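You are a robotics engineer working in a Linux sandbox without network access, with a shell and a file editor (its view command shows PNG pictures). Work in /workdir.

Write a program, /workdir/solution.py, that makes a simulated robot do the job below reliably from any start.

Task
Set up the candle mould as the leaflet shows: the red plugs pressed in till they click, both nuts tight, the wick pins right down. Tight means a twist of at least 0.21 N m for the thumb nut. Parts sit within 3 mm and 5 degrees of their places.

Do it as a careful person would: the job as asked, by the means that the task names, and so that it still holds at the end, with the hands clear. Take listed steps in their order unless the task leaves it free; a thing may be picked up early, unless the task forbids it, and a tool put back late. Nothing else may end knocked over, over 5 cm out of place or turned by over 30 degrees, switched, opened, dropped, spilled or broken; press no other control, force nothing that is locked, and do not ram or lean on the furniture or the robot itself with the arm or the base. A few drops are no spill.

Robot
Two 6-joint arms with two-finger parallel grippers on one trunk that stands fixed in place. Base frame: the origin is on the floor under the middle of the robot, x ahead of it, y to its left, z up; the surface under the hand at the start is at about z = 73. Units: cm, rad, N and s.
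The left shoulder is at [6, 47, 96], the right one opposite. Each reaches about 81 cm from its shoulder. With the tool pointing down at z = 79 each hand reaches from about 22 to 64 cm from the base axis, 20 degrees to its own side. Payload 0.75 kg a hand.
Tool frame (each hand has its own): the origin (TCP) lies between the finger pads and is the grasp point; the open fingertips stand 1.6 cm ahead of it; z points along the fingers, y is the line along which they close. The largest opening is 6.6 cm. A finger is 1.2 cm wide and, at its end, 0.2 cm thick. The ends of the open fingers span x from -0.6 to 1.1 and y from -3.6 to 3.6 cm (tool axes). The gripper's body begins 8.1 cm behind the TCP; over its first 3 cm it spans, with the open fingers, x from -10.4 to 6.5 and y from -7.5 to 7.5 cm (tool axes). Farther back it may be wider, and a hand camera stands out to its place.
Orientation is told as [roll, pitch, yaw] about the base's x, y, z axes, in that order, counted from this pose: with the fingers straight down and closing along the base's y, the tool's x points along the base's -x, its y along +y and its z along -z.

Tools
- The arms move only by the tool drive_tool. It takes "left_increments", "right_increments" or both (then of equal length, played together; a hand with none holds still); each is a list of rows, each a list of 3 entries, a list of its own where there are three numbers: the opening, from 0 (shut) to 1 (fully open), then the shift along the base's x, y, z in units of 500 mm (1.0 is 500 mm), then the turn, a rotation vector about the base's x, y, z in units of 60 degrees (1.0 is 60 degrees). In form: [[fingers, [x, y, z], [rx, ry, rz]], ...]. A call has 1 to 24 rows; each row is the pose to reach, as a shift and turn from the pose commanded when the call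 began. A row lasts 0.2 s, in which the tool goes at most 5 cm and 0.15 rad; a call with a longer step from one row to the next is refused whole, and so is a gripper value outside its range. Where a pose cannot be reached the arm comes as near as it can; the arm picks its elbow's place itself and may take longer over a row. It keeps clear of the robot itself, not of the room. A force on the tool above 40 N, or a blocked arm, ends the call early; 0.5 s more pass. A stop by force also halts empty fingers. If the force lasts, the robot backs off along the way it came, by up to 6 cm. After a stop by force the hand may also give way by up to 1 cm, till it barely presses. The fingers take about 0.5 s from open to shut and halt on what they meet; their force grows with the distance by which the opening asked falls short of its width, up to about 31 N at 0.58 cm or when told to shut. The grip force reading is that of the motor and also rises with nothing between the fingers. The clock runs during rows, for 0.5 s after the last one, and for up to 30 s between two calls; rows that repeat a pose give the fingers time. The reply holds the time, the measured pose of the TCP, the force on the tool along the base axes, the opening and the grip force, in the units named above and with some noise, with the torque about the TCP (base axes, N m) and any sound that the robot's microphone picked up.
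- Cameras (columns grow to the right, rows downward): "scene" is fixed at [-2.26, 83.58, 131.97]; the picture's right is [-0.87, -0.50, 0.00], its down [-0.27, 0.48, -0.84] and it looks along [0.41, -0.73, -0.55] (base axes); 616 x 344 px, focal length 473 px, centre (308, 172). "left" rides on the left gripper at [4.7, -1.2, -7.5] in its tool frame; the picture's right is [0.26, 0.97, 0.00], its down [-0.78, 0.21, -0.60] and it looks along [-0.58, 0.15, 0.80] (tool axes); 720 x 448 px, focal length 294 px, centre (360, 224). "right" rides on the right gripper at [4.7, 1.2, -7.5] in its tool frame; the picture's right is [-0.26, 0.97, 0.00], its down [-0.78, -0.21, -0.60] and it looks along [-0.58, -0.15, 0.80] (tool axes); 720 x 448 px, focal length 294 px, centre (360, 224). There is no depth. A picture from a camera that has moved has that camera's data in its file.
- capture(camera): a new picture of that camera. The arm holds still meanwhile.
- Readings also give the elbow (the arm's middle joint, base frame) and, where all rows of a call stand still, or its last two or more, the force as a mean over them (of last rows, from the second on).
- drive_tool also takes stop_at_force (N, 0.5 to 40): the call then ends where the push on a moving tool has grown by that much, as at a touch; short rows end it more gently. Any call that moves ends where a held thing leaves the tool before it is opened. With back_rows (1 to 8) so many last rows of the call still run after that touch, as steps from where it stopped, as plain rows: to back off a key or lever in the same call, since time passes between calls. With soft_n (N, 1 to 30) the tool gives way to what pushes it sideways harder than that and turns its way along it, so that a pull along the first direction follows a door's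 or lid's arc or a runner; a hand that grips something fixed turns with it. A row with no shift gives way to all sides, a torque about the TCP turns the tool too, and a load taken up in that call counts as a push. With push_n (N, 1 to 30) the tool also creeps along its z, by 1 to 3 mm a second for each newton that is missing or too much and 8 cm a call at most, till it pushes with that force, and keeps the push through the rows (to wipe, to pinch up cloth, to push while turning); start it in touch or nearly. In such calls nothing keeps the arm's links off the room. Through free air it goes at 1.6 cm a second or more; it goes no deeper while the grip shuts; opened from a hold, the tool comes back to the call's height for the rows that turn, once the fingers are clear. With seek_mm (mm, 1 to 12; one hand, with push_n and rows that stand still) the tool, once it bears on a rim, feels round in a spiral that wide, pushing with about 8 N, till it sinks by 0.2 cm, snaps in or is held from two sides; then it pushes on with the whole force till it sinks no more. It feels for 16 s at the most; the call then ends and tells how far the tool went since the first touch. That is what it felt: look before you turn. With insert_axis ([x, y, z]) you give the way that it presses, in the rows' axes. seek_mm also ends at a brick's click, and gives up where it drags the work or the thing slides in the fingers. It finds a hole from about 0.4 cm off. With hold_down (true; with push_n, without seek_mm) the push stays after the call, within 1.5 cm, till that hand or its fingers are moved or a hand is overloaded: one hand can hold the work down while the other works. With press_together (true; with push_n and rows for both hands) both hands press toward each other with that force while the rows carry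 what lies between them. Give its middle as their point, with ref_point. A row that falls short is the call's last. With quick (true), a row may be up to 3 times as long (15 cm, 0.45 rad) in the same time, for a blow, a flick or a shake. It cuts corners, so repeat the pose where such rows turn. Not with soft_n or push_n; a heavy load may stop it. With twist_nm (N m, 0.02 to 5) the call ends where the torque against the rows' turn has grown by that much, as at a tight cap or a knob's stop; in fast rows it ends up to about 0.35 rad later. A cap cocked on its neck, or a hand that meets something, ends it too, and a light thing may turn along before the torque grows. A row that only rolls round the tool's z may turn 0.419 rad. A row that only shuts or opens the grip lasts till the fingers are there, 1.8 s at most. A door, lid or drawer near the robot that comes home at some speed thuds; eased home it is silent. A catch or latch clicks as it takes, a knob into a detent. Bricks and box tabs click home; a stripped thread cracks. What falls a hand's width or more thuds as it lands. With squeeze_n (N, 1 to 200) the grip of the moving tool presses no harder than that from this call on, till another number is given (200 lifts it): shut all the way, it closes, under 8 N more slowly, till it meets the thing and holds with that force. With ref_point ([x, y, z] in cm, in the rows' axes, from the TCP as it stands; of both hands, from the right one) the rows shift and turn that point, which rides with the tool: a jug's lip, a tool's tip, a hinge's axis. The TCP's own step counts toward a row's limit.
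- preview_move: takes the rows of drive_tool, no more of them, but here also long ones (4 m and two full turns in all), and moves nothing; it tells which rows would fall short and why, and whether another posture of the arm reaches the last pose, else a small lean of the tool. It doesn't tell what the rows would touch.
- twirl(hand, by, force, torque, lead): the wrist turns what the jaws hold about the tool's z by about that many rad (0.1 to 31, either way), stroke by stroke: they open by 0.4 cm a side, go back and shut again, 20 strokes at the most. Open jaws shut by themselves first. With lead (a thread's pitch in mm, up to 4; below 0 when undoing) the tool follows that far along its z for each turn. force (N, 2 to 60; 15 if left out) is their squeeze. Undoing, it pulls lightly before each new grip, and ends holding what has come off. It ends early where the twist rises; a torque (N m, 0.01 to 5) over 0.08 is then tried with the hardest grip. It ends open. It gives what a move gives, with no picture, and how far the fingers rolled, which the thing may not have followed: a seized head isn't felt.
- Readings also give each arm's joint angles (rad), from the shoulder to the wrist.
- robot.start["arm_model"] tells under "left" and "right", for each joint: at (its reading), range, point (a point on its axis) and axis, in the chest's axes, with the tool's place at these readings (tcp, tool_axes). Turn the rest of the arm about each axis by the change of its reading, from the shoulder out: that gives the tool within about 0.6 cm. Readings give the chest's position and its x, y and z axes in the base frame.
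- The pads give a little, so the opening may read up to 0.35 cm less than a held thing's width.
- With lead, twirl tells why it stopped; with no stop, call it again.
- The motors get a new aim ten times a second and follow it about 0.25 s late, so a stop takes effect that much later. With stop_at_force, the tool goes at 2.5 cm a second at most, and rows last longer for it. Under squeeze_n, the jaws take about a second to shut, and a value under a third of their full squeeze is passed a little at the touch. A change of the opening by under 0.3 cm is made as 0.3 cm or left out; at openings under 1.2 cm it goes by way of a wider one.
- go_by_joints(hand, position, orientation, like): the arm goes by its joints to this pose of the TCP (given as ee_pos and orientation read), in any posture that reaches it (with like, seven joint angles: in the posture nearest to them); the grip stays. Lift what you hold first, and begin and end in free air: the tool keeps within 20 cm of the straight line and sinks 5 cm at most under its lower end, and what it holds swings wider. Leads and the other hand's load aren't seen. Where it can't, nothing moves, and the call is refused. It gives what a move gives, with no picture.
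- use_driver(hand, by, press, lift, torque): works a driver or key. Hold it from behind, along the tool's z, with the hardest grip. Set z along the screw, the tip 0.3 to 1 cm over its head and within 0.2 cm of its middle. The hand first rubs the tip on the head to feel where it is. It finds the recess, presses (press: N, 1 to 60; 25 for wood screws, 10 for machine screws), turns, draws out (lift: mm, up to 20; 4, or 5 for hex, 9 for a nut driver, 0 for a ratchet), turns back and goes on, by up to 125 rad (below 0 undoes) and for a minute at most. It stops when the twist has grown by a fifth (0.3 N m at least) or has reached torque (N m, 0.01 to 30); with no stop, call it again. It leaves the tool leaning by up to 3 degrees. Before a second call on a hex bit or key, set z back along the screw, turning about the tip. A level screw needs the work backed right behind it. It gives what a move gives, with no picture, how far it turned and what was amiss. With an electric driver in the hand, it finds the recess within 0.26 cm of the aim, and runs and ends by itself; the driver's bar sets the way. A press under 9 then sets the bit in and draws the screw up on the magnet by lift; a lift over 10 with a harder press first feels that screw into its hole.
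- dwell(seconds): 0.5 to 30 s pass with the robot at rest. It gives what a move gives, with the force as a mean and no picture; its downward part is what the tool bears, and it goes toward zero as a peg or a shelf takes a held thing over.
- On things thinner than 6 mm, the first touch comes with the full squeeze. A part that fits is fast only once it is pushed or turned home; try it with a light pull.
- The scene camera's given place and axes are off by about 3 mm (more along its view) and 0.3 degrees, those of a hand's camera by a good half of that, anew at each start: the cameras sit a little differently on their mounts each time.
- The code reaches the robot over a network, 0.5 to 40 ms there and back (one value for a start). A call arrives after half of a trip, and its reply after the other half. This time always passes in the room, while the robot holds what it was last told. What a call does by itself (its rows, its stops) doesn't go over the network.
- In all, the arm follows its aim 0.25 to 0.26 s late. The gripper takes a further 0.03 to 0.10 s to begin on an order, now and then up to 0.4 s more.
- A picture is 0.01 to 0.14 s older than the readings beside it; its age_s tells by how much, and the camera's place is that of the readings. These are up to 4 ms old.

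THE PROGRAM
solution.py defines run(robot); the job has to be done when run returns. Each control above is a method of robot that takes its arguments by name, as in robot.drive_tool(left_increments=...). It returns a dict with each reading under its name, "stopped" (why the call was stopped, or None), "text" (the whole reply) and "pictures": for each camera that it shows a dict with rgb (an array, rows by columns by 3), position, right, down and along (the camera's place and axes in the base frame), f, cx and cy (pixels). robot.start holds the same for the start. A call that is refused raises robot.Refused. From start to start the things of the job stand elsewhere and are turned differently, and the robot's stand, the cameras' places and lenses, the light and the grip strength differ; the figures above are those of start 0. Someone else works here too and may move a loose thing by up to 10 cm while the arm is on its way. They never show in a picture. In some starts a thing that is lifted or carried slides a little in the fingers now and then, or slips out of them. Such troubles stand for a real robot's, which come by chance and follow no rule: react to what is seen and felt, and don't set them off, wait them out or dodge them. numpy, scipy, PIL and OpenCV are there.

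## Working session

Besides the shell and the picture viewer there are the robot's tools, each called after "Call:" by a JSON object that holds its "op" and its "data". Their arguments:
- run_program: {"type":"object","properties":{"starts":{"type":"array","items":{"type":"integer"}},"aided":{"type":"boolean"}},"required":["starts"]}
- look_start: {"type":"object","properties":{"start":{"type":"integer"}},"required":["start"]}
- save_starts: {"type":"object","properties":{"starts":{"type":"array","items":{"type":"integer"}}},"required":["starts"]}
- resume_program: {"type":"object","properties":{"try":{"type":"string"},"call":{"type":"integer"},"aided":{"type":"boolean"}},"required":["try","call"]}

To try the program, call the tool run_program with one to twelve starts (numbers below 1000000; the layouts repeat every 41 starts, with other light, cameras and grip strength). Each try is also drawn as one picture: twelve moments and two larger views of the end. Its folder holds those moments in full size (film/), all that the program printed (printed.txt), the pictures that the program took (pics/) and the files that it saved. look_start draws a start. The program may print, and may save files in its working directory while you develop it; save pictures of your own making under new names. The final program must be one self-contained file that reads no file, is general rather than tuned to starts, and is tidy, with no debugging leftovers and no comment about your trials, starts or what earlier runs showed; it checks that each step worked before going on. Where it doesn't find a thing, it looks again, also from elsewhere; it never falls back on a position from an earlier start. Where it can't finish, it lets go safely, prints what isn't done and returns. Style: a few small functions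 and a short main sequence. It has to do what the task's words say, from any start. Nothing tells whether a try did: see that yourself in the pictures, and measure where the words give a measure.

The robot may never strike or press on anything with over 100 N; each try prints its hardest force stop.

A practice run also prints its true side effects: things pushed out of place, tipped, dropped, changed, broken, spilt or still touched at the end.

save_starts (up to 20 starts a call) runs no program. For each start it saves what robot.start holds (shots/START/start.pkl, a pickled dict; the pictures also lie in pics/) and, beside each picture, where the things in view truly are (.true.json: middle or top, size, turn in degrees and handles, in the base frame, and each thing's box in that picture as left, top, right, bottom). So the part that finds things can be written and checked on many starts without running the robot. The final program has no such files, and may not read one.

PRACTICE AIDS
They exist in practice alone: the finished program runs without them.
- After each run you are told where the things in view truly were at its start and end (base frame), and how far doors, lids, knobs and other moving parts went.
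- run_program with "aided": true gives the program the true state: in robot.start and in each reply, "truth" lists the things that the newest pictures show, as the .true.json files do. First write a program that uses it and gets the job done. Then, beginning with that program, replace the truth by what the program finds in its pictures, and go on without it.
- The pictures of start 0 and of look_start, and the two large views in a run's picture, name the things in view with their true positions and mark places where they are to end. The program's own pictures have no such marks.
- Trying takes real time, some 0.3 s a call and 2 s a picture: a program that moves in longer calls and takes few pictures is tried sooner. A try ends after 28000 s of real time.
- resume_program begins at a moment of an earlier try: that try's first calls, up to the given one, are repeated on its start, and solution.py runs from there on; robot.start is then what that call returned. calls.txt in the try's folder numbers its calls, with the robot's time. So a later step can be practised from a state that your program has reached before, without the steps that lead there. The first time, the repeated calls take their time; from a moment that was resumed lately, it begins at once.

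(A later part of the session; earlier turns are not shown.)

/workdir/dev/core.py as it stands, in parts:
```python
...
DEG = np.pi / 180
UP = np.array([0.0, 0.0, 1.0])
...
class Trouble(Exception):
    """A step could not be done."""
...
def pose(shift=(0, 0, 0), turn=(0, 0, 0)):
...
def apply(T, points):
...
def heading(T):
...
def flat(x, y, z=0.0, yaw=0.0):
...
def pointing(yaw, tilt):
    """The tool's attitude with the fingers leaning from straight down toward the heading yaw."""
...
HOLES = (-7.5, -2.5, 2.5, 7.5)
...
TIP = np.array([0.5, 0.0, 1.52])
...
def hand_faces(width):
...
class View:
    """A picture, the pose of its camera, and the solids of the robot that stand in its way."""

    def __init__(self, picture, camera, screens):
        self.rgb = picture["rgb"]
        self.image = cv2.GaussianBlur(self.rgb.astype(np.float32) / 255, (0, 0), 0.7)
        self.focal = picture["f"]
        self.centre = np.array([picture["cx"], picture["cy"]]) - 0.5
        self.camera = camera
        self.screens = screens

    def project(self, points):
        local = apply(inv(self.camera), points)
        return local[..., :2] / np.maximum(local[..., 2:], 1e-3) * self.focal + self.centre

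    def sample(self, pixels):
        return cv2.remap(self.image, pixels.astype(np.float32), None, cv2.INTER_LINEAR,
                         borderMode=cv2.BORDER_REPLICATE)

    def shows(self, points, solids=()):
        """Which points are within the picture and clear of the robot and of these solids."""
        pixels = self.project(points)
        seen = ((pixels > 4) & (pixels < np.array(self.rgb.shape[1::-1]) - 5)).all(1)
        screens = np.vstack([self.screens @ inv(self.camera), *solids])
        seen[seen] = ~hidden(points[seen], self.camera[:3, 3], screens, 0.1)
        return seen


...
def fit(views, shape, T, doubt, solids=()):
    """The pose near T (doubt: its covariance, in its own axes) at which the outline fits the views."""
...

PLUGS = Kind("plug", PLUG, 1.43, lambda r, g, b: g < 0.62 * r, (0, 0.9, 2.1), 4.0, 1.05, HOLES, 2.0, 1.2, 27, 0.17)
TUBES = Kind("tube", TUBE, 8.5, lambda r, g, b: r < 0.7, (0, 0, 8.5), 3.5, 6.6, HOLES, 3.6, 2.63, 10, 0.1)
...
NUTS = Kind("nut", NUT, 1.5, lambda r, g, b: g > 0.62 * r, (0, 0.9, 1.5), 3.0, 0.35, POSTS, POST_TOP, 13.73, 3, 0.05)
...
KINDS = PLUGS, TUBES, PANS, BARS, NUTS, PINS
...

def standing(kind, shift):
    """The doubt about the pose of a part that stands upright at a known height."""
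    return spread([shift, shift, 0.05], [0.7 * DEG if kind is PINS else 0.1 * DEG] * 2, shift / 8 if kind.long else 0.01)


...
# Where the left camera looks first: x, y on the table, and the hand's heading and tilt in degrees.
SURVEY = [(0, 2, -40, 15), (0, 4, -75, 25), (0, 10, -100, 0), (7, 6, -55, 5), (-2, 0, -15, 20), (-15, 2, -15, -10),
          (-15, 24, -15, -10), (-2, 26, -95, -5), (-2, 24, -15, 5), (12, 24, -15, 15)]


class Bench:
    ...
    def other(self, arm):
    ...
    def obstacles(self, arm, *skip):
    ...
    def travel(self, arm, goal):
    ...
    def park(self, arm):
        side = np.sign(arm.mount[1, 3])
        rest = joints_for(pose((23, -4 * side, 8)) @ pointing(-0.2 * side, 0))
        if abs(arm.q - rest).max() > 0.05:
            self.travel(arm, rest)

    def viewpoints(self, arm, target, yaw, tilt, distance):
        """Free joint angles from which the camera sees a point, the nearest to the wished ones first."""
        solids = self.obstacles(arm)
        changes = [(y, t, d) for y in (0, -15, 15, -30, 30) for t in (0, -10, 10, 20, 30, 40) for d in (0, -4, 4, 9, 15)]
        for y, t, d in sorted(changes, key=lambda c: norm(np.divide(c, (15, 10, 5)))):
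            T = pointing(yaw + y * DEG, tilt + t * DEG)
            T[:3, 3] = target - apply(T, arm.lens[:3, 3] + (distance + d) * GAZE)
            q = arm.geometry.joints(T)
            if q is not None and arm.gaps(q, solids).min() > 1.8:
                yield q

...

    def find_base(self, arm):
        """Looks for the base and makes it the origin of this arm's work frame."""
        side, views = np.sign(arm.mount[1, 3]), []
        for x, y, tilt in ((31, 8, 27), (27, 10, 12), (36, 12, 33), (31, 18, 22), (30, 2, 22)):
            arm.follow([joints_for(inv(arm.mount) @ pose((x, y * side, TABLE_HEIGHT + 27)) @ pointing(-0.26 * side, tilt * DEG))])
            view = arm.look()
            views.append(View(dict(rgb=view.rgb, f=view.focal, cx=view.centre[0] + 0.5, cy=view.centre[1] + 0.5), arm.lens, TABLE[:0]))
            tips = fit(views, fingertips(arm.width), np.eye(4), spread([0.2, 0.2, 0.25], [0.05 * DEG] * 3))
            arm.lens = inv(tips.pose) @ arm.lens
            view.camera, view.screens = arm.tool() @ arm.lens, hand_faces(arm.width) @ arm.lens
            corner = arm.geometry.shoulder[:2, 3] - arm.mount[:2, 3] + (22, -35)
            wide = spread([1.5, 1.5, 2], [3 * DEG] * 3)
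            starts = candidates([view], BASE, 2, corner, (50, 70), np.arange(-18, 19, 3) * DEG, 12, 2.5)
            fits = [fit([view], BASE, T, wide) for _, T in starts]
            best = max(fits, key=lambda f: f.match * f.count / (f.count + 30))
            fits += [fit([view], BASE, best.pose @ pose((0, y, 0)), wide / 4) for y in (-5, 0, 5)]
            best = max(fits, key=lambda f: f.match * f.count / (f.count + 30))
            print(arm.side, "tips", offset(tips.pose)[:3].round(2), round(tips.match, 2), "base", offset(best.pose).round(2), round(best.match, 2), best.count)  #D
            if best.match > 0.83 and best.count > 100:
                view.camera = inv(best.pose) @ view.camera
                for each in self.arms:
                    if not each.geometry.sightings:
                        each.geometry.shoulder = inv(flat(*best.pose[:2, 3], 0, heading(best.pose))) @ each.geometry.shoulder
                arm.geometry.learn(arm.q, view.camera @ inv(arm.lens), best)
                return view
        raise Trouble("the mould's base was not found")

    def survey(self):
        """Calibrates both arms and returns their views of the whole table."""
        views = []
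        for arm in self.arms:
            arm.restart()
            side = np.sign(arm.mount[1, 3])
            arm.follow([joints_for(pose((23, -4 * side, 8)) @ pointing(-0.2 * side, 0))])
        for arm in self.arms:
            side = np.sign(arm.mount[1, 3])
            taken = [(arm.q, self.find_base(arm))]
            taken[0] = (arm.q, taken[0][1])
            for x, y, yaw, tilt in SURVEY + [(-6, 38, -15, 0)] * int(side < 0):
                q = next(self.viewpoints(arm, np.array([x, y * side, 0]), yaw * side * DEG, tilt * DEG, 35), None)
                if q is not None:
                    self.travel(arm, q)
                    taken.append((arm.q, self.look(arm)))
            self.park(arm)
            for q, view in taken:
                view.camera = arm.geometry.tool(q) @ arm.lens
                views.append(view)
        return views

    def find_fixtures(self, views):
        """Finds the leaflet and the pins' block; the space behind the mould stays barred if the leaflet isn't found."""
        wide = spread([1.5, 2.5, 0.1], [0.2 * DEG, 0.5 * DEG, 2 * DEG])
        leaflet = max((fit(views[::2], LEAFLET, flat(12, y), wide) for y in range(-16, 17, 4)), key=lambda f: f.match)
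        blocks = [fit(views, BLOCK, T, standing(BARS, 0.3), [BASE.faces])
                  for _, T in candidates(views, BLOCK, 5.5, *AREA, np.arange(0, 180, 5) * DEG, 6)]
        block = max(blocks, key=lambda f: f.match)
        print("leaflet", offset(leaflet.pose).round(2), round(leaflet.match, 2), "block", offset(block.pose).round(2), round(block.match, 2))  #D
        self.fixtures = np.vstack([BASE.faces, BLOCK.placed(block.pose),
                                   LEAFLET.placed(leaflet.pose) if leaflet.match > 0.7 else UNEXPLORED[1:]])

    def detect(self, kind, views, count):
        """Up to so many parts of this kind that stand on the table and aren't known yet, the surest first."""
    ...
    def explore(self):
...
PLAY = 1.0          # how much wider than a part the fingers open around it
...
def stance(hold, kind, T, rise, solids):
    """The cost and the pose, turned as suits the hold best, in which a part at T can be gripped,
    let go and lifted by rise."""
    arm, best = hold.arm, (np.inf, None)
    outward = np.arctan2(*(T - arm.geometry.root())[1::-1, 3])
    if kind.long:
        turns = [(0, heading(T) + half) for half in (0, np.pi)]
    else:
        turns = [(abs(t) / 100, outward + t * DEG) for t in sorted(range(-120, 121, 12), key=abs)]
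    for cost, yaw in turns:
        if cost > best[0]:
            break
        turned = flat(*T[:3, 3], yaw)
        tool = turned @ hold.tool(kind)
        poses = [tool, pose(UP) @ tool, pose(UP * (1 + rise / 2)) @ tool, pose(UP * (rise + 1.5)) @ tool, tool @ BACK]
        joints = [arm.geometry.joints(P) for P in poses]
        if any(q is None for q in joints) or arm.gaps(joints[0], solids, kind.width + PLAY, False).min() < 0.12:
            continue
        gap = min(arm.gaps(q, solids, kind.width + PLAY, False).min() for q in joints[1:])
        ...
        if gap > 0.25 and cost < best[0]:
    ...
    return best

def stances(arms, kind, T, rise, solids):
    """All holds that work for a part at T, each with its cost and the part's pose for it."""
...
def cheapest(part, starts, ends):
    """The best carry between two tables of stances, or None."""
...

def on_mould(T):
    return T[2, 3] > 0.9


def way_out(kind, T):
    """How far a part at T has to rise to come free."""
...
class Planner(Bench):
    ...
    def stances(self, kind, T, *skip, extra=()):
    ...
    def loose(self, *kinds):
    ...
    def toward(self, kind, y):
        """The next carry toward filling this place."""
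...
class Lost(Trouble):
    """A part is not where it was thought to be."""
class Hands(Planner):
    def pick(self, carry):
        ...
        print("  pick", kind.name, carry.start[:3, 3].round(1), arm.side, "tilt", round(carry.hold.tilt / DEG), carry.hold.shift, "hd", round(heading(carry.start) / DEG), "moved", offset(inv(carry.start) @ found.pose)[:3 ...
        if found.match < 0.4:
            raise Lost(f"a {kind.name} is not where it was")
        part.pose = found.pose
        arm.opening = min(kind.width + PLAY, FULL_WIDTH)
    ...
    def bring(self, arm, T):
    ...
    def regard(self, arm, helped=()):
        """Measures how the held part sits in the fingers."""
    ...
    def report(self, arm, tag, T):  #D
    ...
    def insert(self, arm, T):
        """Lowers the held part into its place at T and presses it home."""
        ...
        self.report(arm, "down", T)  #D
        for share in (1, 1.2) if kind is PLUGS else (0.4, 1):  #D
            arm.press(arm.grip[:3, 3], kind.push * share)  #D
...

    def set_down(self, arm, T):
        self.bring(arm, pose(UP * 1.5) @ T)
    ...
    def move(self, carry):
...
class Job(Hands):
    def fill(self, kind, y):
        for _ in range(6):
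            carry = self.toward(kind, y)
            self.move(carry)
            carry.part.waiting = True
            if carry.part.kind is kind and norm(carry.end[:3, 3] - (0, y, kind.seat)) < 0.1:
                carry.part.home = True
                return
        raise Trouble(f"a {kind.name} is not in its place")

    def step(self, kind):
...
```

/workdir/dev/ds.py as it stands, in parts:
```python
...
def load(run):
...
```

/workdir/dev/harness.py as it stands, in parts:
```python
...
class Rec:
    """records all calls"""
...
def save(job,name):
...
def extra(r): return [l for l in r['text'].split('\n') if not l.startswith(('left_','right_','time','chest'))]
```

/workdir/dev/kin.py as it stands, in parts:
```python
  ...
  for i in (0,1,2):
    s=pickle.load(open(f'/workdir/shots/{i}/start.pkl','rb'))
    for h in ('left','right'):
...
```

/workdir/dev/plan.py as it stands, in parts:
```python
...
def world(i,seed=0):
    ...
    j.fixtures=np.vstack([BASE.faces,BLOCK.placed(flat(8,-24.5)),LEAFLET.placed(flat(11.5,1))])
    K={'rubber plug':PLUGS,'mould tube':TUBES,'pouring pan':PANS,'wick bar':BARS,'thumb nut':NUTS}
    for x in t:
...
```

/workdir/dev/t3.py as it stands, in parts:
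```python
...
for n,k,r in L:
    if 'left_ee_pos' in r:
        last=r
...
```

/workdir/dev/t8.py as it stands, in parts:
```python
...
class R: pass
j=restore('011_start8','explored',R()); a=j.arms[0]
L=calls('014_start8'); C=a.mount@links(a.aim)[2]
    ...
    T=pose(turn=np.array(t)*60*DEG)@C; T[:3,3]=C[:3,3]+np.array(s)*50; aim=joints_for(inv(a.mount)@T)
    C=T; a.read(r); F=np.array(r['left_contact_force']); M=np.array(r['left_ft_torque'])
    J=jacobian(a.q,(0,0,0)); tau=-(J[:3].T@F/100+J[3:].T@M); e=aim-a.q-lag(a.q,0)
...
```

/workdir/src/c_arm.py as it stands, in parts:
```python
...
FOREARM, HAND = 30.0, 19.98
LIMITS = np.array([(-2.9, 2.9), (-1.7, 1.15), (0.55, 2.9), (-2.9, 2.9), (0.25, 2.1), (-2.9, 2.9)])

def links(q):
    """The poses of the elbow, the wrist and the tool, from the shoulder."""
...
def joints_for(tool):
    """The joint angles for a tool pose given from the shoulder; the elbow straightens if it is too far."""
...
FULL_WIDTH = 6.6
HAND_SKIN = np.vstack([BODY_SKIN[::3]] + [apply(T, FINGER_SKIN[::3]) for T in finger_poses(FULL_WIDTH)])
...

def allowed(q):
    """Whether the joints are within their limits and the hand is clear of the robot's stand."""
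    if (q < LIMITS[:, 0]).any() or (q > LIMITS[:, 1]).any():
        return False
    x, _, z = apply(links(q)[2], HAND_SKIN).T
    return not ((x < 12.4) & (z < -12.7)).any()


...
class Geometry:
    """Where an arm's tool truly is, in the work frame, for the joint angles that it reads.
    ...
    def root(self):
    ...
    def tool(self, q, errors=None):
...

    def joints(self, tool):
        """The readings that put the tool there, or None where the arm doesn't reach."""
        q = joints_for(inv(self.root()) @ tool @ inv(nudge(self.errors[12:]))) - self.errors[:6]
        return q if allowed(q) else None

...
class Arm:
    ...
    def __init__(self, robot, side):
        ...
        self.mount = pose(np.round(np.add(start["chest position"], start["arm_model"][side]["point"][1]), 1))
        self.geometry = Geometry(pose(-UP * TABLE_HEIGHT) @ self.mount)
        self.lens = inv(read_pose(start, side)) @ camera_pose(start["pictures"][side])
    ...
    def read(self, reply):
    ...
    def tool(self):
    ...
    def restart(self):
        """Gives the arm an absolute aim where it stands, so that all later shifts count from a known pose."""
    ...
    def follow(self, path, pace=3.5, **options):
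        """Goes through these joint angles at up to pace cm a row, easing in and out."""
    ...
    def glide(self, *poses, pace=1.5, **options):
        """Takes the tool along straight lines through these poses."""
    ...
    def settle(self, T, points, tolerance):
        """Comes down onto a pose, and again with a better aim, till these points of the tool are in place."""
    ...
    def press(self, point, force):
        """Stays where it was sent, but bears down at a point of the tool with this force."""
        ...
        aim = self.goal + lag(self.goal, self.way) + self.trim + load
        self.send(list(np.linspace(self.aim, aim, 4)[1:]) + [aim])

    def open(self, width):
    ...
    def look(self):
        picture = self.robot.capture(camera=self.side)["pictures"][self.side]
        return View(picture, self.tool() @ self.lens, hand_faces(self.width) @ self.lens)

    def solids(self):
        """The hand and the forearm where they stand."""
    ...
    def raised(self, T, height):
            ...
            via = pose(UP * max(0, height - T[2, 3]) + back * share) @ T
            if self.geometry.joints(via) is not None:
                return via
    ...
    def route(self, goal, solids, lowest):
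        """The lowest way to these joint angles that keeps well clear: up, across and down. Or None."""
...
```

```bash
cd /workdir/src; python3 - <<'E'
s=open('c_arm.py').read()
s=s.replace("LIMITS = np.array([(-2.9, 2.9), (-1.7, 1.15), (0.55, 2.9), (-2.9, 2.9), (0.25, 2.1), (-2.9, 2.9)])",
"LIMITS = np.array([(-3, 3), (-1.75, 1.2), (0.36, 3), (-3, 3), (0.18, 2.16), (-3, 3)])\nRESERVE = np.array([0.1, 0.07, 0.2, 0.1, 0.08, 0.1])       # what a plan leaves of them")
s=s.replace('''def allowed(q):
    """Whether the joints are within their limits and the hand is clear of the robot's stand."""
    if (q < LIMITS[:, 0]).any() or (q > LIMITS[:, 1]).any():
        return False
    x, _, z = apply(links(q)[2], HAND_SKIN).T
    return not ((x < 12.4) & (z < -12.7)).any()
''','''def allowed(q, reserve=0):
    """Whether the joints are within their limits and the hand is clear of the robot's stand."""
    if (q < LIMITS[:, 0] + reserve * RESERVE).any() or (q > LIMITS[:, 1] - reserve * RESERVE).any():
        return False
    x, _, z = apply(links(q)[2], HAND_SKIN).T - 0.5 * reserve
    return not ((x < 12) & (z < -13)).any()
''')
s=s.replace("    def joints(self, tool):","    def joints(self, tool, reserve=0):").replace("return q if allowed(q) else None","return q if allowed(q, reserve) else None")
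s=s.replace("            if self.geometry.joints(via) is not None:","            if self.geometry.joints(via, 0.7) is not None:")
s=s.replace("np.linspace(self.aim, aim, 4)[1:]","np.linspace(self.aim, aim, 3 + int(force / 5))[1:]")
open('c_arm.py','w').write(s)
s=open('e_plan.py').read()
s=s.replace("joints = [arm.geometry.joints(P) for P in poses]","joints = [arm.geometry.joints(P, 1) for P in poses]")
open('e_plan.py','w').write(s)
s=open('d_bench.py').read()
s=s.replace("            q = arm.geometry.joints(T)\n","            q = arm.geometry.joints(T, 1)\n")
s=s.replace("4.0, 1.05, HOLES, 2.0, 1.2, 27,","4.0, 1.4, HOLES, 2.0, 1.2, 25,")
s+='''
    def missing(self, kind):
        return len(kind.spots) - sum(p.kind is kind for p in self.parts)

    def review(self, views):
        """Forgets the loose parts that are gone from their places, and takes in those that are missing."""
        for part in [p for p in self.parts if not on_mould(p.pose)]:
            found = fit(views, part.kind.shape, part.pose, standing(part.kind, 0.1), [self.solids(part)])
            if found.count > 60 and found.match < 0.35:
                print("  gone", part.kind.name, part.pose[:2, 3].round(1), round(found.match, 2), found.count)  #D
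                self.parts.remove(part)
        for kind in filter(self.missing, KINDS):
            self.parts += self.detect(kind, views, self.missing(kind))
        return not any(map(self.missing, KINDS))

    def search(self, near):
        """Looks for missing parts from several sides, first around a point and then all over the table."""
        views = []
        for arm in sorted(self.arms, key=lambda a: norm(a.geometry.root()[:2, 3] - near[:2])):
            outward = np.arctan2(*(near - arm.geometry.root()[:3, 3])[1::-1])
            self.park(self.other(arm))
            views += self.tour(arm, [(*near[:2], outward / DEG + turn, 0) for turn in (-50, 0, 50)])
            if self.review(views):
                return
        for arm in self.arms:
            self.park(self.other(arm))
            views += self.tour(arm, SURVEY * mirror(arm))
        self.review(views)
'''
s=s.replace('''    def find_base(self, arm):''','''    def tour(self, arm, stops):
        """Views of these stops, as far as the arm gets there."""
        views = []
        for x, y, yaw, tilt in stops:
            q = next(self.viewpoints(arm, np.array([x, y, 0]), yaw * DEG, tilt * DEG, 35), None)
            if q is not None and arm.route(q, self.obstacles(arm), 13):
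                self.travel(arm, q)
                arm.opening = FULL_WIDTH
                if arm.width < FULL_WIDTH - 0.5:
                    arm.open(FULL_WIDTH)
                views.append(self.look(arm))
        return views

    def find_base(self, arm):''')
i=s.index('    def survey(self):'); k=s.index('    def find_fixtures')
s=s[:i]+'''    def survey(self):
        """Calibrates both arms and returns their views of the whole table."""
        for arm in self.arms:
            arm.restart()
            arm.follow([arm.rest])
        views = []
        for arm in self.arms:
            taken = [self.find_base(arm)] + self.tour(arm, SURVEY * mirror(arm))
            self.park(arm)
            for view in taken:
                view.camera = arm.geometry.tool(view.joints) @ arm.lens
            views += taken
        return views

'''+s[k:]
s=s.replace('''        side = np.sign(arm.mount[1, 3])
        rest = joints_for(pose((23, -4 * side, 8)) @ pointing(-0.2 * side, 0))
        if abs(arm.q - rest).max() > 0.05:
            self.travel(arm, rest)
''','''        if abs(arm.q - arm.rest).max() > 0.05:
            self.travel(arm, arm.rest)
''')
s=s.replace('''SURVEY = [(0, 2, -40, 15), (0, 4, -75, 25), (0, 10, -100, 0), (7, 6, -55, 5), (-2, 0, -15, 20), (-15, 2, -15, -10),
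          (-15, 24, -15, -10), (-2, 26, -95, -5), (-2, 24, -15, 5), (12, 24, -15, 15)]
''','''SURVEY = np.array([(0, 2, -40, 15), (0, 4, -75, 25), (0, 10, -100, 0), (7, 6, -55, 5), (-2, 0, -15, 20), (-15, 2, -15, -10),
                   (-15, 24, -15, -10), (-2, 26, -95, -5), (-2, 24, -15, 5), (12, 24, -15, 15), (-6, 38, -15, 0)])


def mirror(arm):
    return 1, arm.sign, arm.sign, 1
''')
s=s.replace("        side, views = np.sign(arm.mount[1, 3]), []\n","        side, views = arm.sign, []\n")
s=s.replace('''def standing(kind, shift):''','''def on_mould(T):
    return T[2, 3] > 0.9


def standing(kind, shift):''')
open('d_bench.py','w').write(s)
s=open('e_plan.py').read()
s=s.replace('''def on_mould(T):
    return T[2, 3] > 0.9


''','')
open('e_plan.py','w').write(s)
s=open('c_arm.py').read()
s=s.replace('''        self.geometry = Geometry(''','''        self.sign = np.sign(self.mount[1, 3])
        self.rest = joints_for(pose((23, -4 * self.sign, 8)) @ pointing(-0.2 * self.sign, 0))
        self.geometry = Geometry(''')
s=s.replace("return View(picture, self.tool() @ self.lens, hand_faces(self.width) @ self.lens)","return View(picture, self.tool() @ self.lens, hand_faces(self.width) @ self.lens, self.q)")
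open('c_arm.py','w').write(s)
s=open('b_see.py').read()
s=s.replace('''    """A picture, the pose of its camera, and the solids of the robot that stand in its way."""

    def __init__(self, picture, camera, screens):
''','''    """A picture, the pose of its camera, the solids of the hand that stand in its way, and the arm's joint angles."""

    def __init__(self, picture, camera, screens, joints=None):
''').replace("        self.screens = screens\n","        self.screens = screens\n        self.joints = joints\n")
open('b_see.py','w').write(s)
s=open('f_job.py').read()
s=s.replace('''        if found.match < 0.4:
            raise Lost(f"a {kind.name} is not where it was")
''','''        if found.match < 0.45:
            self.parts.remove(part)
            raise Lost(f"a {kind.name} is not where it was", part.pose[:3, 3])
''')
i=s.index('        for share in (1, 1.2)'); k=s.index('    def set_down')
s=s[:i]+'''        if kind is PLUGS:
            return self.click(arm, T)
        for share in (0.4, 1):  #D
            arm.press(arm.grip[:3, 3], kind.push * share)  #D
            self.report(arm, share, T)  #D
        arm.press(arm.grip[:3, 3], 0)

    def click(self, arm, T):
        """Presses a plug till it is heard to snap in; takes it higher up if the fingers have slid down it."""
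        for force in (23, 27, 27, 30):
            arm.press(arm.grip[:3, 3], force)
            self.report(arm, force, T)  #D
            if arm.heard or force > 23:
                arm.press(arm.grip[:3, 3], 0)
                if arm.heard:
                    return
                arm.open(PLUGS.width + PLAY)
                arm.settle(pose(UP * 0.3) @ T @ inv(arm.grip), [TIP], 0.15)
                arm.open(0)
        raise Trouble("a plug does not click in")

'''+s[k:]
s=s.replace('''            carry = self.toward(kind, y)
            self.move(carry)
''','''            carry = self.toward(kind, y)
            try:
                self.move(carry)
            except Lost as lost:
                self.search(lost.args[1])
                continue
''')
open('f_job.py','w').write(s)
E
../dev/mk.sh; cd ..; cat > solution.py <<'E'
import os
for v in ('OMP_NUM_THREADS','OPENBLAS_NUM_THREADS'): os.environ[v]='1'
import sys; sys.path.insert(0,'/workdir/dev')
from core import *
from harness import *
cv2.setNumThreads(1)
def nuts(j,r):
    part=max(j.loose(NUTS),key=lambda p:p.pose[1,3]); seat=flat(0,11.8,NUTS.seat); ends={h:v for h,v in j.stances(NUTS,seat).items() if h.tilt==0}
    c=cheapest(part,j.stances(NUTS,part.pose,part),ends); a=c.hold.arm; j.pick(c); T=c.end
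    at=lambda z,yaw=0:flat(0,11.8,z,heading(T)+yaw)@inv(a.grip)
    def tr():
        j.look(a); print('   truth',[(t['centre'],t['yaw'],t['tilt']) for t in r.truth if t['name']=='thumb nut' and t['centre'][2]>76],a.reply[a.side+'_ft_torque'],[e for e in extra(a.reply) if 'allow' not in e])
    j.bring(a,at(16.4)@a.grip); j.regard(a); a.settle(at(15.5),[a.grip[:3,3]],.05); save(j,'nut'); tr()
    a.glide(at(14.5),pace=.35); j.report(a,'probe',T); tr()
    a.press(a.grip[:3,3],4); j.report(a,'4N',T); tr()
    for yaw in (.7,-.7,-1.4): a.glide(at(14.2,yaw),pace=3); j.report(a,yaw,T); tr()
    for by in (3.14,6.28,12.5,31):
        a.read(r.twirl(hand=a.side,by=by,lead=1.25,torque=.26)); j.report(a,by,T); tr()
def run(robot):
    r=Rec(robot); j=Job(r); j.explore(); save(j,'explored')
    if round(robot.start['left_ee_pos'][0],1) in NUT_STARTS: return nuts(j,r)
    for k in KINDS[:4]:
        j.step(k); save(j,k.name)
NUT_STARTS=[round(pickle.load(open(f'/workdir/shots/{i}/start.pkl','rb'))['left_ee_pos'][0],1) for i in (9,19)]
E
python3 -c "
import pickle
for i in (9,19,8,0,12,3,1,2): print(i,pickle.load(open(f'/workdir/shots/{i}/start.pkl','rb'))['left_ee_pos'])"; cd dev; python3 plan.py "[9,19]"
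```

```text
9 [31.3, 16.43, 103.35]
19 [35.36, 29.76, 103.77]
8 [32.85, 13.18, 100.88]
0 [41.44, 23.3, 100.89]
12 [34.94, 4.68, 100.69]
3 [33.49, 11.27, 100.87]
1 [35.0, 4.37, 100.67]
2 [28.37, 5.47, 104.4]
9 (45, 10) 17s plL28(0.9) plL0(0.0) plL0(0.3) plL28(1.7) nuL0->-10,14(0.8) tuL10(0.5) tuR42(1.0) tuR28(0.9) tuR20(0.5) baR42->-10,-14(2.6) paL0(0.0) baR42(0.8) nuL35(0.8) nuL0(0.0) piR66(1.9) piR50(1.4) piR42(1.0) piR28(0.5)
19 (45, 10) 16s plL28(0.9) plL0(0.1) plL0(0.1) plL28(1.6) baL0->-10,8(0.4) tuL0(0.6) tuR42(1.0) tuL28(0.5) tuR20(0.6) paL0(0.0) baL35(0.9) nuL28(0.7) nuL10(0.1) piR66(1.9) piR50(1.4) piR42(1.0) piR28(0.5)
```

```bash
cd /workdir; sed -i "s/if round(robot.start\['left_ee_pos'\]\[0\],1) in NUT_STARTS/if min(abs(robot.start['left_ee_pos'][1]-y) for y in (16.43,29.76))<.1/; /^NUT_STARTS/d" solution.py
```

```text
(no output)
```

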